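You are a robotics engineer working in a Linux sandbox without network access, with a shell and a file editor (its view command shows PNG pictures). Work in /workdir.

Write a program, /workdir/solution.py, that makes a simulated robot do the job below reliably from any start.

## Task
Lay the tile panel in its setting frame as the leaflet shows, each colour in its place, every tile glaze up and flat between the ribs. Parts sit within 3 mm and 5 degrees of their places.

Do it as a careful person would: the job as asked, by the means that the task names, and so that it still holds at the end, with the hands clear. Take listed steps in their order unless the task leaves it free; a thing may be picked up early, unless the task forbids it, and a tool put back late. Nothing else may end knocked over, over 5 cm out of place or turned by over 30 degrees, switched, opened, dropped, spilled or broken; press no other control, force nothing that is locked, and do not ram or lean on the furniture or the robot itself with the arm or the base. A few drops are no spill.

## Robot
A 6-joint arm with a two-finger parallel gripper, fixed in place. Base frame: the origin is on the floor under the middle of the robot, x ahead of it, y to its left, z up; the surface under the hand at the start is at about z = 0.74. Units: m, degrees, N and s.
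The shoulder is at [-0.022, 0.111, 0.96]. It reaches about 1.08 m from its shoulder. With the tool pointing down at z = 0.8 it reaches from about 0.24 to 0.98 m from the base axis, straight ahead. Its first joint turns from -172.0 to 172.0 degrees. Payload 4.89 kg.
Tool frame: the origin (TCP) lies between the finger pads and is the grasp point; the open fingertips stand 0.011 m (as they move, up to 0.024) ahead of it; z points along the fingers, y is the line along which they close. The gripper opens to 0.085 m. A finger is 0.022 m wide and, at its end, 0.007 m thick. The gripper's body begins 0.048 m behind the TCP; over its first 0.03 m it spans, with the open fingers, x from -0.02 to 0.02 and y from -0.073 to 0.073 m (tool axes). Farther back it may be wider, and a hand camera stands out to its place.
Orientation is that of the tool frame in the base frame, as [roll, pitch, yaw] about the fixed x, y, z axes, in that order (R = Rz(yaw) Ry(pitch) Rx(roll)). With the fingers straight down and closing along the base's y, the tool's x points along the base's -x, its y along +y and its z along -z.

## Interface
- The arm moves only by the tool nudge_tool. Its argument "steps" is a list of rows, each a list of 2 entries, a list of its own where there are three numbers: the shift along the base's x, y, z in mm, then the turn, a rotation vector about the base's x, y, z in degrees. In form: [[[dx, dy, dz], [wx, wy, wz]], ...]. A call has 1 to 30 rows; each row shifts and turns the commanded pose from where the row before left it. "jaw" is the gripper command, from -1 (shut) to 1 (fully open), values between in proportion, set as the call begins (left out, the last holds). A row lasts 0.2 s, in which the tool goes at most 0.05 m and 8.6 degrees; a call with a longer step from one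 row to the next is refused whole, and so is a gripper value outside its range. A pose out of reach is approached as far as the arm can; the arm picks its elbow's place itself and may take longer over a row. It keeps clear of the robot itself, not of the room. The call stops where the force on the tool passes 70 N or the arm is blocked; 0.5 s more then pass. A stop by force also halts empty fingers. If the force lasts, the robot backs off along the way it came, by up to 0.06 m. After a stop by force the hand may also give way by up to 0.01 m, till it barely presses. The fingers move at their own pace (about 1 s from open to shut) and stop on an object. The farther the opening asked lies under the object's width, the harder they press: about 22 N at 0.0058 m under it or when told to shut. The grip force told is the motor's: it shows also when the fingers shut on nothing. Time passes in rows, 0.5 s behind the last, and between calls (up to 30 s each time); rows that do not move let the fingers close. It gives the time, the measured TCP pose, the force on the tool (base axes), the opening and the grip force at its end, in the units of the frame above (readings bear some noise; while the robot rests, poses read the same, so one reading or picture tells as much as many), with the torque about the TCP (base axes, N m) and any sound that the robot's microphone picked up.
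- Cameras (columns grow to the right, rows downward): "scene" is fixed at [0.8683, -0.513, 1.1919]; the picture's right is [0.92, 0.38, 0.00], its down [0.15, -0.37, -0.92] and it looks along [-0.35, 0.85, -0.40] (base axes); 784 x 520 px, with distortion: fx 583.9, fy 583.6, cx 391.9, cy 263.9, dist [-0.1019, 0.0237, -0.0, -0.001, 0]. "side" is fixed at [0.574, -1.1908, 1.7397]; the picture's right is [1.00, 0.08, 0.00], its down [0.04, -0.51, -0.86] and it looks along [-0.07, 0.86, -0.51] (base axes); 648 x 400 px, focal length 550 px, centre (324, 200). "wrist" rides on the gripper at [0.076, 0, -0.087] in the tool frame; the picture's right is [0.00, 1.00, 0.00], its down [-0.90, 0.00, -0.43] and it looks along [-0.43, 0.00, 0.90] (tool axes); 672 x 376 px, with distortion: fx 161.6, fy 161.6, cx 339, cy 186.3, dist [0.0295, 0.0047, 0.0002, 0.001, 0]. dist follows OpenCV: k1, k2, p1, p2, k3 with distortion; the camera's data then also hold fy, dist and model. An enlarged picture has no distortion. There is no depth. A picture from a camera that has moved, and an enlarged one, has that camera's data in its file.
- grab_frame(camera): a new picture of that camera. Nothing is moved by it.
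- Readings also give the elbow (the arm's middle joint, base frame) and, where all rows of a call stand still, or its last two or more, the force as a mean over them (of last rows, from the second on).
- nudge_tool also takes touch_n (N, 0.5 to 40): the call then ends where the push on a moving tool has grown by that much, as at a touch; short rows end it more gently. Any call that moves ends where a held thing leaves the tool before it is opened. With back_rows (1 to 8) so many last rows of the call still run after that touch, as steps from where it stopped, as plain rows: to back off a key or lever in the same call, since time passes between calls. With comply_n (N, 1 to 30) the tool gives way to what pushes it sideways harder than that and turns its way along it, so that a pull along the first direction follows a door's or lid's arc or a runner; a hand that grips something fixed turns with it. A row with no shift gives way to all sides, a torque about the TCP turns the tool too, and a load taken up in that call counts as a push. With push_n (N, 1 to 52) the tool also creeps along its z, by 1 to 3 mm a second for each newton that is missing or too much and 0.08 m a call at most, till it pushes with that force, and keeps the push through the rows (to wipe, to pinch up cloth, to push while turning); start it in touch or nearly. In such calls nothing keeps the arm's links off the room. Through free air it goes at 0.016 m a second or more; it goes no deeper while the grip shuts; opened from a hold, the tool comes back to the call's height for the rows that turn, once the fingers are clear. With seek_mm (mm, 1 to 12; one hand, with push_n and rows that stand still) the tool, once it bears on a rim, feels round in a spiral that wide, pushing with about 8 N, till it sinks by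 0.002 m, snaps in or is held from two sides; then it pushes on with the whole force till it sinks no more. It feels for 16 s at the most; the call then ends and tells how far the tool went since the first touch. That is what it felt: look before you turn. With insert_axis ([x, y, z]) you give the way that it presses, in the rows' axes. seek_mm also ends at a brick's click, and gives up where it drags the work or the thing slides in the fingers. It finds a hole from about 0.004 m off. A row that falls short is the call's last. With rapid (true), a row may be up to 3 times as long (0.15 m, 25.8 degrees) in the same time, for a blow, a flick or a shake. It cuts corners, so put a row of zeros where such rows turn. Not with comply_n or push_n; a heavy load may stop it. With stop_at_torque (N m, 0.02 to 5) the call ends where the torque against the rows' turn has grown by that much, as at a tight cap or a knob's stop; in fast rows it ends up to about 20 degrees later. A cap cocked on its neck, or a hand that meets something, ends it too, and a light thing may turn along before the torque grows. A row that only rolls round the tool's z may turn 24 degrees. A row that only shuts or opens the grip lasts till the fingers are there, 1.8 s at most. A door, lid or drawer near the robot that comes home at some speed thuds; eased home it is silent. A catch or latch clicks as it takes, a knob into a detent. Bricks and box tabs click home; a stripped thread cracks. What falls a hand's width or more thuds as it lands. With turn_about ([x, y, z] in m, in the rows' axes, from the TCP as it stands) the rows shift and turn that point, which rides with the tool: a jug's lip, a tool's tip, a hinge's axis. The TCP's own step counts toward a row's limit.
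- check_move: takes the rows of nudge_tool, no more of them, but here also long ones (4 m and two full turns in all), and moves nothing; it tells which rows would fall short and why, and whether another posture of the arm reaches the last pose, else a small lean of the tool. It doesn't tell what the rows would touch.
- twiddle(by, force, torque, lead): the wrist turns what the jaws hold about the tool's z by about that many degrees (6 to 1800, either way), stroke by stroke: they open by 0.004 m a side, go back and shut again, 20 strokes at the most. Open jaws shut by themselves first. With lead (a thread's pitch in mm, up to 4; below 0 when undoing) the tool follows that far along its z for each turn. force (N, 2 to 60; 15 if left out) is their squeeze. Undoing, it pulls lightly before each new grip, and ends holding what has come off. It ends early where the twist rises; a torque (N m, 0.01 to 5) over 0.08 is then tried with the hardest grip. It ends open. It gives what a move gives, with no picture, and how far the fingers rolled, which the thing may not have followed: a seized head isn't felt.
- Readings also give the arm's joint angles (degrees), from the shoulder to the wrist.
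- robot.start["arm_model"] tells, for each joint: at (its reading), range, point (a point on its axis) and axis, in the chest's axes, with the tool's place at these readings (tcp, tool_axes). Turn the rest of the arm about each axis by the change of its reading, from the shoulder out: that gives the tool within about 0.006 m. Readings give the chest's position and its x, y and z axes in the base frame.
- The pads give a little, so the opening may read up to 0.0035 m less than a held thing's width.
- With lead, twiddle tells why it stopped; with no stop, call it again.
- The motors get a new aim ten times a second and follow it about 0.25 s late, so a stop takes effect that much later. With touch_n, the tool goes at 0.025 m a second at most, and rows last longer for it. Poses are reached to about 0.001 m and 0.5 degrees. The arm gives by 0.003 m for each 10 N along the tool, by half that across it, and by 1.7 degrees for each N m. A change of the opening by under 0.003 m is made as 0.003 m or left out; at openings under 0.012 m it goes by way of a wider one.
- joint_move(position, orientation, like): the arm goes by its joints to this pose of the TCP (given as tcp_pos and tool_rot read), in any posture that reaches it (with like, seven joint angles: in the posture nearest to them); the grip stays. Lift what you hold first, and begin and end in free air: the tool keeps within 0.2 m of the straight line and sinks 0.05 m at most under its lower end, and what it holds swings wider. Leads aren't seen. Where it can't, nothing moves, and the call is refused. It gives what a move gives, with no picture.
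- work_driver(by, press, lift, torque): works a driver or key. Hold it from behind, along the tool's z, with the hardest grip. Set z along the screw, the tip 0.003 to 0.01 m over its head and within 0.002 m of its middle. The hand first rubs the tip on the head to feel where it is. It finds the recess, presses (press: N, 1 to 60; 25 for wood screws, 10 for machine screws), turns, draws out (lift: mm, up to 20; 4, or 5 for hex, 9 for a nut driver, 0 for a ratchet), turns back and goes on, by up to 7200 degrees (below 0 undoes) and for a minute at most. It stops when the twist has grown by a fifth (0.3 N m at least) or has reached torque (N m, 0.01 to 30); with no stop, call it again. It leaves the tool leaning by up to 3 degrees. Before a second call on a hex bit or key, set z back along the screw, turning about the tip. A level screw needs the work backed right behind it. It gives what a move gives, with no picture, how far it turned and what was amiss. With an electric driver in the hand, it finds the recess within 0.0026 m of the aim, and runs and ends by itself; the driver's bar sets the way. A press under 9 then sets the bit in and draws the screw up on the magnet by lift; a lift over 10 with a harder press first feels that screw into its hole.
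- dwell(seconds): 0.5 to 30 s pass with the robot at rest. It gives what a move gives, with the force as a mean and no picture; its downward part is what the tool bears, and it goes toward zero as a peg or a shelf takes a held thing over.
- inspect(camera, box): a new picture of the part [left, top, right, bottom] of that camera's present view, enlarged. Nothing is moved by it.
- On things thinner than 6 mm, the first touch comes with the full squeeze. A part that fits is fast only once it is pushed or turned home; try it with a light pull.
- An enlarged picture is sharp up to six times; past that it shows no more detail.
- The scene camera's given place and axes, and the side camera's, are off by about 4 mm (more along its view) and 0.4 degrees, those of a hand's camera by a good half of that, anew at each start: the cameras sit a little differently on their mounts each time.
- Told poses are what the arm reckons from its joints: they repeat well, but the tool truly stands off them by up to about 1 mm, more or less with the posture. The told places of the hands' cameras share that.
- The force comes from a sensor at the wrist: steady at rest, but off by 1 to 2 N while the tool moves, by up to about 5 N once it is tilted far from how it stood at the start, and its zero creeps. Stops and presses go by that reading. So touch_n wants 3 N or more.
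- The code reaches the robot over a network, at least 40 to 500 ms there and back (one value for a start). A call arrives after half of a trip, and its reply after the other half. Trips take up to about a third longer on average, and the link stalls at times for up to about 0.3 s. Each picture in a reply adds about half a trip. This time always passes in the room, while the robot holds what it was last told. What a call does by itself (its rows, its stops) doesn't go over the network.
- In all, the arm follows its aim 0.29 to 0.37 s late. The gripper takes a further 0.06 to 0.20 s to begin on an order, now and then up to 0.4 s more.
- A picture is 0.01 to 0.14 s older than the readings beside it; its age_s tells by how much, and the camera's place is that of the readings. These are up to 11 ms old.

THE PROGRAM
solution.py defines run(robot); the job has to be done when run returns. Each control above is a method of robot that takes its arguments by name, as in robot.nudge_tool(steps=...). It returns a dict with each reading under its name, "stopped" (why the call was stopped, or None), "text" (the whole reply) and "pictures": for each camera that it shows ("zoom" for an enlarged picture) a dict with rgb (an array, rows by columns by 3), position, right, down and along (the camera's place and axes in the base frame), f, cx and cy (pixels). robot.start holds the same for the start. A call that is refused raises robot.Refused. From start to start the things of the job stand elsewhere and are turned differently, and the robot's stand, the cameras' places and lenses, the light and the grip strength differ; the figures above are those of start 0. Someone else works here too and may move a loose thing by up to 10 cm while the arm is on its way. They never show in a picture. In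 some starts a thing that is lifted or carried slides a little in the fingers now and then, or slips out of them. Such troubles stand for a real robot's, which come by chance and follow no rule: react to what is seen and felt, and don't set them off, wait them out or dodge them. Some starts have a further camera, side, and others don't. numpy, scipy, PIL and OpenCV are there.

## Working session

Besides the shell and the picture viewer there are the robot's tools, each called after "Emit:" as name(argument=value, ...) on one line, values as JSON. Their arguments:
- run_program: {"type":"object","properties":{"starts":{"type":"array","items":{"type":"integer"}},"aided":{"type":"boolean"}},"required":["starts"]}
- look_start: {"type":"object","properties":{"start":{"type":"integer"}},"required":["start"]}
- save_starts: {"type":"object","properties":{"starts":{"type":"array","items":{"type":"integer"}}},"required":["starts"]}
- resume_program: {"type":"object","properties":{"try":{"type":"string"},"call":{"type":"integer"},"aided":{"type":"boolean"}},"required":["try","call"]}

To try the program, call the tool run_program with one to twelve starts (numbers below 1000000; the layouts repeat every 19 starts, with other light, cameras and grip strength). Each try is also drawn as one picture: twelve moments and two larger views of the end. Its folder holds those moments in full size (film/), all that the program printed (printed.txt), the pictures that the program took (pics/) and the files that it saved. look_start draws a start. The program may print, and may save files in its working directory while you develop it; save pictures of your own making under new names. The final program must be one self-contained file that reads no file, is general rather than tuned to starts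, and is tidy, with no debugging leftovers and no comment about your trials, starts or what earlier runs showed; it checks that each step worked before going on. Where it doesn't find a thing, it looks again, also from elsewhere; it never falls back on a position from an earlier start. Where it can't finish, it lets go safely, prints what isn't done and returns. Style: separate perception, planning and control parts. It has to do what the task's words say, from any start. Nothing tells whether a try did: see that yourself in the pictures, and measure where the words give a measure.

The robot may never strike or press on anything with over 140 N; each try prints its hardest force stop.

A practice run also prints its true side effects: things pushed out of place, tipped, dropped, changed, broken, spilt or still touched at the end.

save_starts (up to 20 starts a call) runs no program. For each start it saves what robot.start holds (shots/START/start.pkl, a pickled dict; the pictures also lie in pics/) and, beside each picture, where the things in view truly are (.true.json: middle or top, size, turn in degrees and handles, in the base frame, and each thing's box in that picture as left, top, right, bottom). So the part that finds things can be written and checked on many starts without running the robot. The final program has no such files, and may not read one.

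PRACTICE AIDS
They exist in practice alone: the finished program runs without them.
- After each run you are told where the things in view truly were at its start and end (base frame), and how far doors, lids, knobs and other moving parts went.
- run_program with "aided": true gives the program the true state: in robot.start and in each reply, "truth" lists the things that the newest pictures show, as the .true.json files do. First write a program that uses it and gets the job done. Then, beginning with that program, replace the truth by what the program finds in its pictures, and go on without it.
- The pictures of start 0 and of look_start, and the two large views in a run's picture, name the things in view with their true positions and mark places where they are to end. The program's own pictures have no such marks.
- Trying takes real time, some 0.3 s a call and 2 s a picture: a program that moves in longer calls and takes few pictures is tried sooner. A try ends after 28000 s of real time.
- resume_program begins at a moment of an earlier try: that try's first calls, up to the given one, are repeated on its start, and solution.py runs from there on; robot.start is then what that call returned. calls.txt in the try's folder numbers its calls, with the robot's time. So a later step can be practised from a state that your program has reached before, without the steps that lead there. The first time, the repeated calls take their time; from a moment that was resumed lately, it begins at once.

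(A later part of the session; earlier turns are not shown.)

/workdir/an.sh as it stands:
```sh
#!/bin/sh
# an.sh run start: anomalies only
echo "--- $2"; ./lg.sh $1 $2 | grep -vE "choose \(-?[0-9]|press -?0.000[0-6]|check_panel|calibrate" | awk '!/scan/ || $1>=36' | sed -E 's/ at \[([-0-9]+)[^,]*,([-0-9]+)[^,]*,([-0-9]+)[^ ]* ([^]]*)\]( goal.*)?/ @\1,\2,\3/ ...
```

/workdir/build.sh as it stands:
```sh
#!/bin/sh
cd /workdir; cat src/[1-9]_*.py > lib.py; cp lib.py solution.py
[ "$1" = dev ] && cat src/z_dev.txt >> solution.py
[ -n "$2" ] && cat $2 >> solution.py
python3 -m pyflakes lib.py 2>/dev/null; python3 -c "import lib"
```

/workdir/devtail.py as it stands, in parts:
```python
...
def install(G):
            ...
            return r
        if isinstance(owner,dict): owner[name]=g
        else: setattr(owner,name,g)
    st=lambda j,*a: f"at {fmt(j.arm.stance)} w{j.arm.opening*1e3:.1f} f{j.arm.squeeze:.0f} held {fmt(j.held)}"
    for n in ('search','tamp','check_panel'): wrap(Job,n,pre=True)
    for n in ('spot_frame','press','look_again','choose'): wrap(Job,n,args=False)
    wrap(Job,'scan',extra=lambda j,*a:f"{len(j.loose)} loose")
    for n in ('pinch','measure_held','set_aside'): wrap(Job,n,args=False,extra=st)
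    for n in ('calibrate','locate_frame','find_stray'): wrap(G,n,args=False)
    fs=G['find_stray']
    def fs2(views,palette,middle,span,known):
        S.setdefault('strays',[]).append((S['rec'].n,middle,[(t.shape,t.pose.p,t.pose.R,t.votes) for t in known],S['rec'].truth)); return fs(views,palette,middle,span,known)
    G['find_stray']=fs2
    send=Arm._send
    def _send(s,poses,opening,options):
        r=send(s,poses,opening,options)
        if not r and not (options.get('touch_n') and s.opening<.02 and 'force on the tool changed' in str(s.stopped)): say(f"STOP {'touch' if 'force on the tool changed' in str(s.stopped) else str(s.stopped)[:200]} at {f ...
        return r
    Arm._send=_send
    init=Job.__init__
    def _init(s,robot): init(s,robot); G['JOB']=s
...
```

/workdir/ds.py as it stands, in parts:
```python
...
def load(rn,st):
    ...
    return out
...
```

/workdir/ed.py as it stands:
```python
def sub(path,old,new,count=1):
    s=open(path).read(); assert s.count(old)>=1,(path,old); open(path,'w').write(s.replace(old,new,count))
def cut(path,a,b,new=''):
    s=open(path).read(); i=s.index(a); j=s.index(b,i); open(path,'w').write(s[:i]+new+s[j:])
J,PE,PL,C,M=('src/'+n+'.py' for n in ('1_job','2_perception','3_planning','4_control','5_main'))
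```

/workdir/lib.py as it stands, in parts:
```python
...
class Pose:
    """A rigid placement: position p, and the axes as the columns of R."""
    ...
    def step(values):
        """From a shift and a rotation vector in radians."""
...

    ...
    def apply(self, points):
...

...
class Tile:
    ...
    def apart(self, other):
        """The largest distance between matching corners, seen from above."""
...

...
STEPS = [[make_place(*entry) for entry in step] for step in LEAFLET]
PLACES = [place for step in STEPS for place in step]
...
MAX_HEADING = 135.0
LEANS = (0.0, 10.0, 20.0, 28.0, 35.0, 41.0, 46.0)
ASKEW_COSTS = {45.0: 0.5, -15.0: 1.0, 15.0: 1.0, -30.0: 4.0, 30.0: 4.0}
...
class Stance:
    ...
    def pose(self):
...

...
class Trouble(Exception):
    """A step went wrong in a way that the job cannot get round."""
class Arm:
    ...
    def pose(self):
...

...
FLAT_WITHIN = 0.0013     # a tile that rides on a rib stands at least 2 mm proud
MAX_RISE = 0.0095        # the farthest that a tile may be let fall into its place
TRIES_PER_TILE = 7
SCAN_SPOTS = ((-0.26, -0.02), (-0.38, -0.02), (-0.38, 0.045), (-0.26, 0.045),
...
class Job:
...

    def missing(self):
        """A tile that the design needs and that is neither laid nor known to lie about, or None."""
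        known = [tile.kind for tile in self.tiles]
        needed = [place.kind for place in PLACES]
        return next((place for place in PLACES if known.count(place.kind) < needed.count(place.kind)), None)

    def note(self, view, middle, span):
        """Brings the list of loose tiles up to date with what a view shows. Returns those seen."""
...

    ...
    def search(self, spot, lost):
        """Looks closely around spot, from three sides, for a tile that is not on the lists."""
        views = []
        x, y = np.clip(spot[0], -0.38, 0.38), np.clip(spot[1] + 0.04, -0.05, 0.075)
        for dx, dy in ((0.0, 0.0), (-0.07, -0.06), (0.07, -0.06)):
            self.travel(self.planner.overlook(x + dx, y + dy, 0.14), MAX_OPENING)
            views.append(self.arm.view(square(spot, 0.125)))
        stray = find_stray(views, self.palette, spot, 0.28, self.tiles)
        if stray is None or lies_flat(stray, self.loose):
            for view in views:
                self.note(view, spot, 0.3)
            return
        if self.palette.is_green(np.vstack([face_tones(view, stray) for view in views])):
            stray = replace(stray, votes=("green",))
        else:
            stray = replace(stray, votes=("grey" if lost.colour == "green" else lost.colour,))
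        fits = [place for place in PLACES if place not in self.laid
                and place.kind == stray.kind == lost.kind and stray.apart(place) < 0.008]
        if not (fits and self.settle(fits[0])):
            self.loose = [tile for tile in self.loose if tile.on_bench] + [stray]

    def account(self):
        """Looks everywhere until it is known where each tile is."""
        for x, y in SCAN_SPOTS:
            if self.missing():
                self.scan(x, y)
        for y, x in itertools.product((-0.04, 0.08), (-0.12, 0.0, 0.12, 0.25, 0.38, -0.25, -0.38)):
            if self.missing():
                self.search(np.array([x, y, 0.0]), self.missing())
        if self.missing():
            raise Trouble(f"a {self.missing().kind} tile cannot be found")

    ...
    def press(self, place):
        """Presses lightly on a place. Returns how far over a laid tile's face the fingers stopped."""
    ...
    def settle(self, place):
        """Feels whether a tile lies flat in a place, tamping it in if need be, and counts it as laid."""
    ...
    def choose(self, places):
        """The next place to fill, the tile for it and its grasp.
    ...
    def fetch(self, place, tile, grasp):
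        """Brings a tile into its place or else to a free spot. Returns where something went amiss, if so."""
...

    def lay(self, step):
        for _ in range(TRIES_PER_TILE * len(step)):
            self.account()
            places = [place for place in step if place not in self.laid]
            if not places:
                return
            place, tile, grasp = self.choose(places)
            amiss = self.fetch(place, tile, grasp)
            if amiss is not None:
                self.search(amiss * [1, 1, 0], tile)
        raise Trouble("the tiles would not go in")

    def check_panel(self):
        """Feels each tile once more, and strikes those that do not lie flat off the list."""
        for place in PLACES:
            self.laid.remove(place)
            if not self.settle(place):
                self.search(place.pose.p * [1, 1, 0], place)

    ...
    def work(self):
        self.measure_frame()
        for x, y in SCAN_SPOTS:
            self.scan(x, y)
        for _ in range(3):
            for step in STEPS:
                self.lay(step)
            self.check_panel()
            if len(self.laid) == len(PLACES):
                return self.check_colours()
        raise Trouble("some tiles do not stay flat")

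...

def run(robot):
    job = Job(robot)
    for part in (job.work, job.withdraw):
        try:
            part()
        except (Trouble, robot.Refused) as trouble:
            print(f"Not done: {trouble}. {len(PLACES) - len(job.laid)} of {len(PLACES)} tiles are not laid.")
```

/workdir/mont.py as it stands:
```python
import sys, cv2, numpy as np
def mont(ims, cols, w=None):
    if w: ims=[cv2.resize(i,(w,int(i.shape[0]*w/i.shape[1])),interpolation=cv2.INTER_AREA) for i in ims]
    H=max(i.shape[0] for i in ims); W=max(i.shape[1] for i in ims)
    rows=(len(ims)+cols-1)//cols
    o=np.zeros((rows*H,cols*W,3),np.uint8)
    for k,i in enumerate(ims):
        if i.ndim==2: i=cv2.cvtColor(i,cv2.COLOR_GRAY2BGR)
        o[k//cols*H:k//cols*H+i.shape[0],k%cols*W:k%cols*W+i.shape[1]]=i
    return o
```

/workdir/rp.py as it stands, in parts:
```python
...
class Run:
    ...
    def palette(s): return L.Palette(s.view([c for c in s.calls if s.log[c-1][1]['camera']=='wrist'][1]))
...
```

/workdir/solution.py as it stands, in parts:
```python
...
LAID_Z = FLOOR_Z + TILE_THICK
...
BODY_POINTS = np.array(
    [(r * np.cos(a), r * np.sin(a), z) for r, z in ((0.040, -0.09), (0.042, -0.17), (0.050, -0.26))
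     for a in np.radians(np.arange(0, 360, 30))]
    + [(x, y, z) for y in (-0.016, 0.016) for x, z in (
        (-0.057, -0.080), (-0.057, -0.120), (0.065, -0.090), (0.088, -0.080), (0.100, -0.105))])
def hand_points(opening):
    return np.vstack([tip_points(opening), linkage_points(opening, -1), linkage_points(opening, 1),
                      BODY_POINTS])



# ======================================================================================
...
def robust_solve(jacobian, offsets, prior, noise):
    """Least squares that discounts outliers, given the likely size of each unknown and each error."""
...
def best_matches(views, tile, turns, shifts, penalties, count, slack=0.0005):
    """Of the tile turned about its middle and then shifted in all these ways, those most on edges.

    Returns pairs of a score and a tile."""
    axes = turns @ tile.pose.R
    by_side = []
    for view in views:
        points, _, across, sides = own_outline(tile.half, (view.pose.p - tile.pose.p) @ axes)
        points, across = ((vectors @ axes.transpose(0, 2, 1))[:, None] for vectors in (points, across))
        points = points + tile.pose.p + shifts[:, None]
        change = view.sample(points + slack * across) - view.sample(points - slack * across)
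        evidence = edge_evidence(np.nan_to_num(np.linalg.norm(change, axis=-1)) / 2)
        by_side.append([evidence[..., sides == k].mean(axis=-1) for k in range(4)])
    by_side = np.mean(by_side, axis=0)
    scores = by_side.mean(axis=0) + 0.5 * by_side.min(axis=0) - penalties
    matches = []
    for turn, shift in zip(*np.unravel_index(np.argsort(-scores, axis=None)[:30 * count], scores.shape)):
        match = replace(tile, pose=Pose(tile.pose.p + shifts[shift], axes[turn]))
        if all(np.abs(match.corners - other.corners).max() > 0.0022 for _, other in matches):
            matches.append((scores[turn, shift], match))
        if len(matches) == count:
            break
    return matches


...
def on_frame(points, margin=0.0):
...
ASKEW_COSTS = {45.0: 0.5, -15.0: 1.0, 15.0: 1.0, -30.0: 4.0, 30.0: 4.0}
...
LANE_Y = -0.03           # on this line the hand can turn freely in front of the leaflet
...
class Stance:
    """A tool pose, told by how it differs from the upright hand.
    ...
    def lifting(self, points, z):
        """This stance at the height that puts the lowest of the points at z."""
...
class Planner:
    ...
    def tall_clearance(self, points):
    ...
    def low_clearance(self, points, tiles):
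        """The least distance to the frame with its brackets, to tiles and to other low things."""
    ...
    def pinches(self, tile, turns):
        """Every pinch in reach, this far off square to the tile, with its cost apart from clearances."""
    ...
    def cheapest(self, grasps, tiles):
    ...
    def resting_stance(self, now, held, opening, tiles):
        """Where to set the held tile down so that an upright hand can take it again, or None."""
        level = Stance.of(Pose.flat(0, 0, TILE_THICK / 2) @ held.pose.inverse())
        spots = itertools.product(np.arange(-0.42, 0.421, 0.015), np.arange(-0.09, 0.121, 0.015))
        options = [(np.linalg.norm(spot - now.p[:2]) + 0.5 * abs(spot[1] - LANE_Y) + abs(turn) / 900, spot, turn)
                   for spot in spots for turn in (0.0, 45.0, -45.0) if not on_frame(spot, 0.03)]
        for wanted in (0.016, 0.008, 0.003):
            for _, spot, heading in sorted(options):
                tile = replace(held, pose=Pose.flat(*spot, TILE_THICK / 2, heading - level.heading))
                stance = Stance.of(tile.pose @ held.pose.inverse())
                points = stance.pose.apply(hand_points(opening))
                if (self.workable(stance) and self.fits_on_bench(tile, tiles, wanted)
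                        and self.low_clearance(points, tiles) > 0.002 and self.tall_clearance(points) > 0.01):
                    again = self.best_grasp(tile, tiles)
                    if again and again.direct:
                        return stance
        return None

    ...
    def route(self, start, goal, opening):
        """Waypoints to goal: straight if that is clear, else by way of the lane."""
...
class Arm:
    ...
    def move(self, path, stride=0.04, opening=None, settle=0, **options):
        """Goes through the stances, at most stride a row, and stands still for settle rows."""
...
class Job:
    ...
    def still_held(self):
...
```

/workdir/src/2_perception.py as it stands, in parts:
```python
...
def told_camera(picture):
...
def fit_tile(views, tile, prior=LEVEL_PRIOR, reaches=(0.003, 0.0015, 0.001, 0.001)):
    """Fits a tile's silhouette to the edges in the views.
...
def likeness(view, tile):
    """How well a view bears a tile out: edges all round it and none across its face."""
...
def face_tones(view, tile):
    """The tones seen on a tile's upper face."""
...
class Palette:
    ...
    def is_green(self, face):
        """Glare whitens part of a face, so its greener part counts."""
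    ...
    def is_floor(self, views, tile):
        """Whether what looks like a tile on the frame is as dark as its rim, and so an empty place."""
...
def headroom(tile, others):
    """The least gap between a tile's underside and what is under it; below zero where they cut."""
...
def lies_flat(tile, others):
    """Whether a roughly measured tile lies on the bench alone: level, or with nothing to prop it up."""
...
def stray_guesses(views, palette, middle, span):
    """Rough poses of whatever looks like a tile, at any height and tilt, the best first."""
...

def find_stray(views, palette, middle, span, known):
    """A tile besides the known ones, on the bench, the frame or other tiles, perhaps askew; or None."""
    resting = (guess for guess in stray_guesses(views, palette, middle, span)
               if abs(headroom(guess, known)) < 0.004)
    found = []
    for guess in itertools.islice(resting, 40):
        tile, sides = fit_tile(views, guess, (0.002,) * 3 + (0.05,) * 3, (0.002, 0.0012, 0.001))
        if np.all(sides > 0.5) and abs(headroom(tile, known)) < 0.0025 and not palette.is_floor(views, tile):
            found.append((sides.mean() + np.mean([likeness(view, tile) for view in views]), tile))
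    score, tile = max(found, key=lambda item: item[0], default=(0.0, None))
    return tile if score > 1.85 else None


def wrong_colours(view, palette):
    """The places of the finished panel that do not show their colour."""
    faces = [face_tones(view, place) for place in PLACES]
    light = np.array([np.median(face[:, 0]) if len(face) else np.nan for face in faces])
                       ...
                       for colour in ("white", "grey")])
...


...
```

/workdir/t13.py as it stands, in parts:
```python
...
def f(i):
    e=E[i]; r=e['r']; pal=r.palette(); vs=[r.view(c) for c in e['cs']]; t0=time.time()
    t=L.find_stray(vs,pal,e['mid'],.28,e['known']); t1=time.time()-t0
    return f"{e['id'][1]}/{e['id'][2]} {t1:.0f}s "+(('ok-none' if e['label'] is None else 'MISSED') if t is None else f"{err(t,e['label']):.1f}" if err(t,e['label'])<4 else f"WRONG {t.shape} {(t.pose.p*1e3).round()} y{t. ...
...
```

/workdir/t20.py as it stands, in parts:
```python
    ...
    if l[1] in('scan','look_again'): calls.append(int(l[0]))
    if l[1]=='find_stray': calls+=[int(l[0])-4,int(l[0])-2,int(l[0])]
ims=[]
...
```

```bash
cd /workdir && python3 - <<'E'
from ed import *
cut(PE,'def find_stray(','def wrong_colours','''def find_strays(views, palette, middle, span, known):
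    """What may be a tile besides the known ones, lying on anything and at any tilt; the likeliest first."""
    resting = (guess for guess in stray_guesses(views, palette, middle, span)
               if abs(headroom(guess, known)) < 0.004)
    found = []
    for guess in itertools.islice(resting, 40):
        tile, sides = fit_tile(views, guess, (0.002,) * 3 + (0.05,) * 3, (0.002, 0.0012, 0.001))
        if np.all(sides > 0.5) and abs(headroom(tile, known)) < 0.0025 and not palette.is_floor(views, tile):
            found.append((sides.mean() + np.mean([likeness(view, tile) for view in views]), tile))
    strays = []
    for score, tile in sorted(found, key=lambda item: -item[0]):
        if score > 1.85 and all(tile.apart(other) > 0.008 for other in strays):
            strays.append(tile)
    return strays


''')
cut(M,'        stray = find_stray(','    def account','''        for stray in find_strays(views, self.palette, spot, 0.28, self.tiles):
            if lies_flat(stray, self.loose):
                break
            place = next((place for place in self.unfilled(PLACES)
                          if place.shape == stray.shape and stray.apart(place) < 0.008), None)
            # The ribs round an empty place can look like a tile.
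            if place and self.press(place) < -FLAT_WITHIN:
                continue
            green = self.palette.is_green(np.vstack([face_tones(view, stray) for view in views]))
            colour = "green" if green else "grey" if lost.colour == "green" else lost.colour
            stray = replace(stray, votes=(colour,))
            if not (place and place.kind == stray.kind == lost.kind and self.settle(place)):
                self.loose = [tile for tile in self.loose if tile.on_bench] + [stray]
            return
        for view in views:
            self.note(view, spot, 0.3)

''')
sub(M,'''    def missing(self):''','''    def unfilled(self, places):
        return [place for place in places if place not in self.laid]

    def missing(self):''')
sub(M,'''            places = [place for place in step if place not in self.laid]
''','''            places = self.unfilled(step)
''')
sub(M,'''        if self.missing():
            raise Trouble(f"a {self''','''        for place in self.unfilled(PLACES):
            if self.missing() and self.missing().kind == place.kind and self.press(place) > -FLAT_WITHIN:
                self.settle(place)
        if self.missing():
            raise Trouble(f"a {self''')
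sub('devtail.py',"'locate_frame','find_stray')","'locate_frame','find_strays')")
sub('devtail.py',"fs=G['find_stray']","fs=G['find_strays']")
sub('devtail.py',"G['find_stray']=fs2","G['find_strays']=fs2")
sub('t13.py',"t=L.find_stray(vs,pal,e['mid'],.28,e['known'])","t=(L.find_strays(vs,pal,e['mid'],.28,e['known'])+[None])[0]")
sub('t20.py',"l[1]=='find_stray'","l[1].startswith('find_stray')")
E
./build.sh dev
```

```text
(no output)
```

```bash
cd /workdir && ls v | head -40; ls runs/002_start0/pics | head -20; ls runs/003_start0/pics | head -20
```

```text
a.jpg
a.png
b.jpg
b.png
bad.pkl
cands.pkl
fits.pkl
inhand.pkl
inhand10.pkl
lib_010.py
sc0.jpg
sc1.jpg
sc2.jpg
000_scene.json
000_scene.png
000_side.json
000_side.png
000_wrist.json
000_wrist.png
001_zoom.json
001_zoom.png
002_zoom.json
002_zoom.png
003_zoom.json
003_zoom.png
004_zoom.json
004_zoom.png
005_zoom.json
005_zoom.png
006_zoom.json
006_zoom.png
007_zoom.json
007_zoom.png
000_scene.json
000_scene.png
000_side.json
000_side.png
000_wrist.json
000_wrist.png
002_zoom.json
002_zoom.png
003_zoom.json
003_zoom.png
005_zoom.json
005_zoom.png
006_zoom.json
006_zoom.png
009_zoom.json
009_zoom.png
011_zoom.json
011_zoom.png
013_zoom.json
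013_zoom.png
```

```bash
cd /workdir && python3 - <<'E'
from rp import *
import json
# rectify the leaflet from every stored picture of run 2/3 and keep the sharpest; beside it the finished panel of 018/26
r=Run(12,0); best=None
n=np.array([0,-np.cos(np.radians(14)),np.sin(np.radians(14))]); up=np.array([0,np.sin(np.radians(14)),np.cos(np.radians(14))])
plane=r.work@L.Pose(np.array([0,.125,0])+.155*up,np.c_[[1,0,0],-up,-n])
for f in glob.glob('runs/00[23]_start0/pics/*_zoom.png'):
    p=json.load(open(f[:-3]+'json')); im=cv2.imread(f)
    try: pose=L.told_camera(p)
    except Exception as e: continue
    K=np.array([[p['f'],0,p['cx']],[0,p['f'],p['cy']],[0,0,1]]); cell=.0005; size=(880,660)
    corner=plane.apply([-size[0]/2*cell,-size[1]/2*cell,0]); H=K@pose.R.T@np.c_[plane.R[:,:2]*cell,corner-pose.p]
    o=cv2.warpPerspective(im,H,size,flags=cv2.INTER_LINEAR|cv2.WARP_INVERSE_MAP); sc=(o.max(2)>0).mean()*cv2.Laplacian(o,cv2.CV_32F).std()
    if best is None or sc>best[0]: best=(sc,f,o)
print(best[:2])
q=Run(18,26); c=q.calls[-1]; v=q.view(c); size=(440,240); cell=.0009
pl=L.Pose(np.array([0,0,.016]),np.diag([1,-1,-1.])); corner=pl.apply([-size[0]/2*cell,-size[1]/2*cell,0]); H=v.K@v.pose.R.T@np.c_[pl.R[:,:2]*cell,corner-v.pose.p]
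o=cv2.warpPerspective(v.rgb[:,:,::-1].copy(),H,size,flags=cv2.INTER_LINEAR|cv2.WARP_INVERSE_MAP)
cv2.imwrite('v/a.png',np.hstack([best[2],np.vstack([np.zeros((420,440,3),np.uint8),o])]))
E
```

```text
(np.float64(12.998312721548), 'runs/002_start0/pics/002_zoom.png')
```

View /workdir/v/a.png

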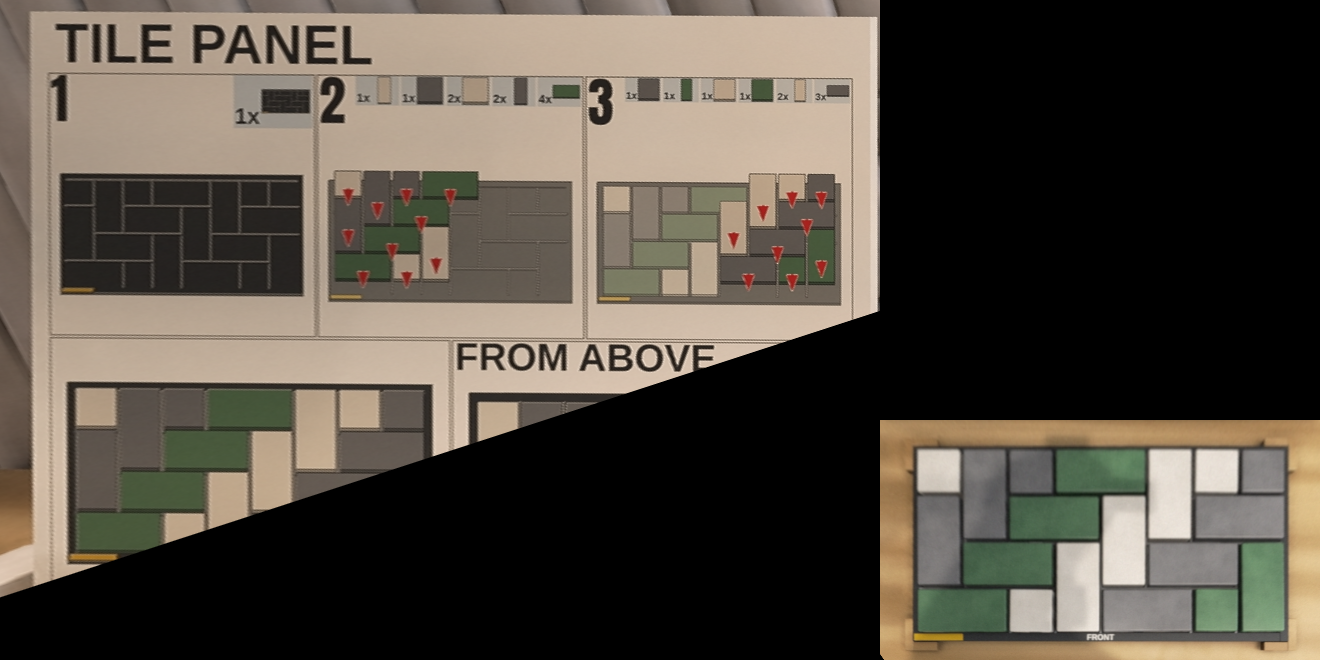

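```bash
cd /workdir && python3 - <<'E'
from ed import *
sub(PL,'41.0, 46.0)','41.0, 46.0, 50.0)')
sub(M,'''            if not (place and place.kind == stray.kind == lost.kind and self.settle(place)):
''','''            if not (place in self.due() and place.kind == stray.kind == lost.kind and self.settle(place)):
''')
sub(M,'''    def missing(self):''','''    def due(self):
        """The places still to fill in the leaflet's present step."""
        return next(filter(None, map(self.unfilled, STEPS)), [])

    def missing(self):''')
sub(M,'''        for place in self.unfilled(PLACES):
            if self.missing() and''','''        for place in self.due():
            if self.missing() and''')
cut(M,'    def lay(self, step):','    def check_panel','''    def lay(self):
        for _ in range(TRIES_PER_TILE * len(PLACES)):
            self.account()
            if not self.due():
                return
            place, tile, grasp = self.choose(self.due())
            amiss = self.fetch(place, tile, grasp)
            if amiss is not None:
                self.search(amiss * [1, 1, 0], tile)
        raise Trouble("the tiles would not go in")

''')
sub(M,'''            for step in STEPS:
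                self.lay(step)
''','''            self.lay()
''')
sub(M,'''            if len(self.laid) == len(PLACES):''','''            if not self.due():''')
sub(M,'TRIES_PER_TILE = 7','TRIES_PER_TILE = 6')
s=open(M).read(); i=s.index('def run(robot):')
open(M,'w').write(s[:i]+'''def run(robot):
    job = Job(robot)
    for part in (job.work, job.withdraw):
        try:
            part()
        except Exception as trouble:    # whatever went wrong, the hand must still be taken clear
            left = ", ".join(place.kind for place in job.unfilled(PLACES)) or "none"
            print(f"Not done: {trouble}. Tiles not laid: {left}.")
''')
E
./build.sh; awk 'length>108 {print FILENAME": "FNR": "length": "$0}' src/*.py
```

```text
src/2_perception.py: 309: 112:         change = robust_solve(rows[good], (misses + rows @ total)[good], prior, doubt[good] * reach / 6) - total
src/2_perception.py: 427: 109:         """The colour of a tile that lies on the bench, or None if it shows no glaze or no bench round it."""
src/2_perception.py: 509: 117:             matches += best_matches(views, guess, turns, rises, 0.002 * np.abs(tilts).sum(axis=1)[:, None], 2, 0.001)
src/2_perception.py: 520: 109:         if np.all(sides > 0.5) and abs(headroom(tile, known)) < 0.0025 and not palette.is_floor(views, tile):
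src/3_planning.py: 169: 110:         """The cheapest grasp with room for the hand: square to the tile if it can be, else askew; or None."""
src/3_planning.py: 172: 118:         return self.cheapest(self.pinches(tile, (0.0,)), near) or self.cheapest(self.pinches(tile, ASKEW_COSTS), near)
src/3_planning.py: 217: 113:         options = [(np.linalg.norm(spot - now.p[:2]) + 0.5 * abs(spot[1] - LANE_Y) + abs(turn) / 900, spot, turn)
src/3_planning.py: 225: 110:                         and self.low_clearance(points, tiles) > 0.002 and self.tall_clearance(points) > 0.01):
src/4_control.py: 62: 112:             self.aim = Pose(self.aim.p + 0.3 * miss, Rotation.from_rotvec(0.3 * twist).as_matrix() @ self.aim.R)
src/5_main.py: 224: 109:         """Brings the held tile over goal, low so that a slip does no harm. Returns whether it came along."""
src/5_main.py: 231: 112:             there = self.still_held() and arm.move(self.planner.route(start, goal, arm.opening), 0.03, settle=1)
src/5_main.py: 303: 110:             end = Stance(place.pose.p, heading, lean=15.0 * (outward[1] > 0.5)).lifting(tips, LAID_Z + 0.0015)
src/5_main.py: 351: 109:         """Brings a tile into its place or else to a free spot. Returns where something went amiss, if so."""
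```

```bash
cd /workdir && python3 - <<'E'
from ed import *
sub(PE,'''        change = robust_solve(rows[good], (misses + rows @ total)[good], prior, doubt[good] * reach / 6) - total
''','''        noise = doubt[good] * reach / 6
        change = robust_solve(rows[good], (misses + rows @ total)[good], prior, noise) - total
''')
sub(PE,'''"""The colour of a tile that lies on the bench, or None if it shows no glaze or no bench round it."""''','''"""The colour of a tile on the bench, or None if it shows no glaze or no bench round it."""''')
sub(PE,'''            matches += best_matches(views, guess, turns, rises, 0.002 * np.abs(tilts).sum(axis=1)[:, None], 2, 0.001)
''','''            matches += best_matches(views, guess, turns, rises, penalties, 2, 0.001)
''')
sub(PE,'''    matches = []
    for view, support in''','''    penalties = 0.002 * np.abs(tilts).sum(axis=1)[:, None]
    matches = []
    for view, support in''')
sub(PE,'''        if np.all(sides > 0.5) and abs(headroom(tile, known)) < 0.0025 and not palette.is_floor(views, tile):
''','''        rests = abs(headroom(tile, known)) < 0.0025
        if rests and np.all(sides > 0.5) and not palette.is_floor(views, tile):
''')
sub(PL,'''"""The cheapest grasp with room for the hand: square to the tile if it can be, else askew; or None."""''','''"""The cheapest grasp with room for the hand, square to the tile or else askew; or None."""''')
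sub(PL,'''        return self.cheapest(self.pinches(tile, (0.0,)), near) or self.cheapest(self.pinches(tile, ASKEW_COSTS), near)
''','''        return (self.cheapest(self.pinches(tile, (0.0,)), near)
                or self.cheapest(self.pinches(tile, ASKEW_COSTS), near))
''')
cut(PL,'        options = [(np.linalg.norm(spot','        for wanted in','''        options = sorted(
            (np.linalg.norm(spot - now.p[:2]) + 0.5 * abs(spot[1] - LANE_Y) + abs(turn) / 900, spot, turn)
            for spot in spots for turn in (0.0, 45.0, -45.0) if not on_frame(spot, 0.03))
''')
sub(PL,'in sorted(options):','in options:')
sub(PL,'''                        and self.low_clearance(points, tiles) > 0.002 and self.tall_clearance(points) > 0.01):
''','''                        and self.low_clearance(points, tiles) > 0.002
                        and self.tall_clearance(points) > 0.01):
''')
sub(C,'''            self.aim = Pose(self.aim.p + 0.3 * miss, Rotation.from_rotvec(0.3 * twist).as_matrix() @ self.aim.R)
''','''            drift = Pose.step(0.3 * np.r_[miss, twist])
            self.aim = Pose(self.aim.p + drift.p, drift.R @ self.aim.R)
''')
sub(M,'''"""Brings the held tile over goal, low so that a slip does no harm. Returns whether it came along."""''','''"""Brings the held tile over goal, low so that a slip does no harm. Returns whether it came."""''')
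sub(M,'''            there = self.still_held() and arm.move(self.planner.route(start, goal, arm.opening), 0.03, settle=1)
''','''            path = self.planner.route(start, goal, arm.opening)
            there = self.still_held() and arm.move(path, 0.03, settle=1)
''')
sub(M,'''            end = Stance(place.pose.p, heading, lean=15.0 * (outward[1] > 0.5)).lifting(tips, LAID_Z + 0.0015)
''','''            lean = 15.0 if outward[1] > 0.5 else 0.0    # away from the leaflet
            end = Stance(place.pose.p, heading, lean=lean).lifting(tips, LAID_Z + 0.0015)
''')
sub(M,'''"""Brings a tile into its place or else to a free spot. Returns where something went amiss, if so."""''','''"""Brings a tile into its place or else to a free spot. Returns where it went amiss, if it did."""''')
sub(J,'''                      BODY_POINTS])


''','''                      BODY_POINTS])

''')
E
./build.sh; sed -n 222,236p solution.py; sed -n '/^def ground_heights/,/^# Planning/p' solution.py | sed -n '60,170p'; for f in src/[1-4]*.py; do tail -3 $f | cat -A | cut -c1-30; echo; done
```

```text
BODY_POINTS = np.array(
    [(r * np.cos(a), r * np.sin(a), z) for r, z in ((0.040, -0.09), (0.042, -0.17), (0.050, -0.26))
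     for a in np.radians(np.arange(0, 360, 30))]
    + [(x, y, z) for y in (-0.016, 0.016) for x, z in (
        (-0.057, -0.080), (-0.057, -0.120), (0.065, -0.090), (0.088, -0.080), (0.100, -0.105))])


def hand_points(opening):
    return np.vstack([tip_points(opening), linkage_points(opening, -1), linkage_points(opening, 1),
                      BODY_POINTS])


# ======================================================================================
# Perception
    between = np.mean([np.nanmedian(light[[place.colour == colour for place in PLACES]])
                       for colour in ("white", "grey")])
    seen = ["green" if len(face) and palette.is_green(face) else "white" if value > between else "grey"
            for face, value in zip(faces, light)]
    return [place for place, colour in zip(PLACES, seen) if colour != place.colour]


class BenchMap:
    """Where the bare bench has been seen. Whatever else stands on or behind it is an obstacle."""

    CELL, SIZE = 0.002, (800, 400)
    END_ROOM = 0.07    # how far the hand may stand out over the bench's ends

    def __init__(self):
        self.plane = Pose.flat(0, 0, 0)
        x, y = ((np.arange(n) - (n - 1) / 2) * self.CELL for n in self.SIZE)
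        self.grid = np.stack([*np.meshgrid(x, y), np.zeros(self.SIZE[::-1])], axis=-1)
        self.bare = on_frame(self.grid, 0.012)
        self.left, self.right = -np.inf, np.inf
        self.low = self.tall = self.inside = None

    def add(self, view, palette, tiles):
        """Takes in a view and the tiles found in it. Returns those with bench on opposite sides,
        which those printed on the leaflet have not."""
        wood = palette.is_wood(view.plan(self.plane, self.SIZE, self.CELL))
        near = np.linalg.norm(self.grid[..., :2] - view.pose.p[:2], axis=-1) < 1.6 * view.pose.p[2]
        self.bare |= wood & near
        bench = (self._bench() | self.bare & (self.grid[..., 0] > self.right)).astype(np.float32)
        tiles = [tile for tile in tiles if self._flanked(tile, bench) > 0.5]
        for tile in tiles:
            corners = np.vstack([tile.top_points(-0.005, 2) - [0, 0, z] for z in (0, TILE_THICK)])
            shadow = view.pose.p + (corners - view.pose.p) / (1 - corners[:, 2:] / view.pose.p[2])
            patch = np.zeros(self.bare.shape, np.uint8)
            cv2.fillConvexPoly(patch, cv2.convexHull(self._cells(shadow).astype(np.int32)), 1)
            self.bare |= patch > 0
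        self._derive()
        return [tile for tile in tiles if tile.pose.p[0] > self.left]

    def _cells(self, points):
        return np.asarray(points)[..., :2] / self.CELL + (np.array(self.SIZE) - 1) / 2

    def _distances(self, blocked):
        out, into = (cv2.distanceTransform(mask.astype(np.uint8), cv2.DIST_L2, 5)
                     for mask in (~blocked, blocked))
        return (out - into) * self.CELL

    def _opened(self, mask, width):
        disc = cv2.getStructuringElement(cv2.MORPH_ELLIPSE, (int(width / self.CELL) | 1,) * 2)
        return cv2.morphologyEx(mask.astype(np.uint8), cv2.MORPH_OPEN, disc) > 0

    def _bench(self):
        """What is bare and of one piece with the ground under the frame."""
        labels, _ = ndimage.label(self._opened(self.bare, 0.006))
        return labels == labels[self.SIZE[1] // 2, self.SIZE[0] // 2]

    def _flanked(self, tile, bench):
        """The share of bench on the poorer of two opposite sides, for the better pair of sides."""
        points = tile.surroundings(0.005, 0.02)
        shares, local = self.lookup(bench, points), tile.pose.local(points)
        return max(min(shares[sign * local[:, axis] > tile.half[axis]].mean() for sign in (-1, 1))
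                   for axis in (0, 1))

    def _derive(self):
        bench, opened = self._bench(), self._opened
        x, y = self.grid[..., 0], self.grid[..., 1]
        band, gaps = np.abs(y[:, 0]) < FRAME_HALF[1], np.where(bench, np.nan, x)
        left = np.percentile(np.nanmax(np.where(x < 0, gaps, np.nan)[band], axis=1), 90) + 0.006
        right = np.percentile(np.nanmin(np.where(x > 0, gaps, np.nan)[band], axis=1), 10) - 0.006
        self.left, self.right = left, right
        front = max(y[bench].min(), -FRAME_HALF[1] - 0.045) + 0.004
        within = (x > left) & (x < right) & (y > front)
        beyond = (x < left - self.END_ROOM) | (x > right + self.END_ROOM)
        unknown = ~bench & (y > front)
        self.low = self._distances(opened(unknown & (within | (x > right + 0.015)), 0.008))
        self.tall = self._distances(opened(~opened(bench, 0.02) & (y > front) & (within | beyond), 0.05))
        self.inside = self._distances(~(bench & within))

    def lookup(self, field, points):
        cells = self._cells(points)
        return ndimage.map_coordinates(field, [cells[..., 1], cells[..., 0]], order=1, mode="nearest")


# ======================================================================================
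# Planning
                      BODY_POI
$
$

        return ndimage.map_coo
$
$

    return max(0.0, LAID_Z + 0
$
$

        return view$
$
$
```

```bash
cd /workdir && ./build.sh dev; cp lib.py v/lib_019.py
```

```text
(no output)
```

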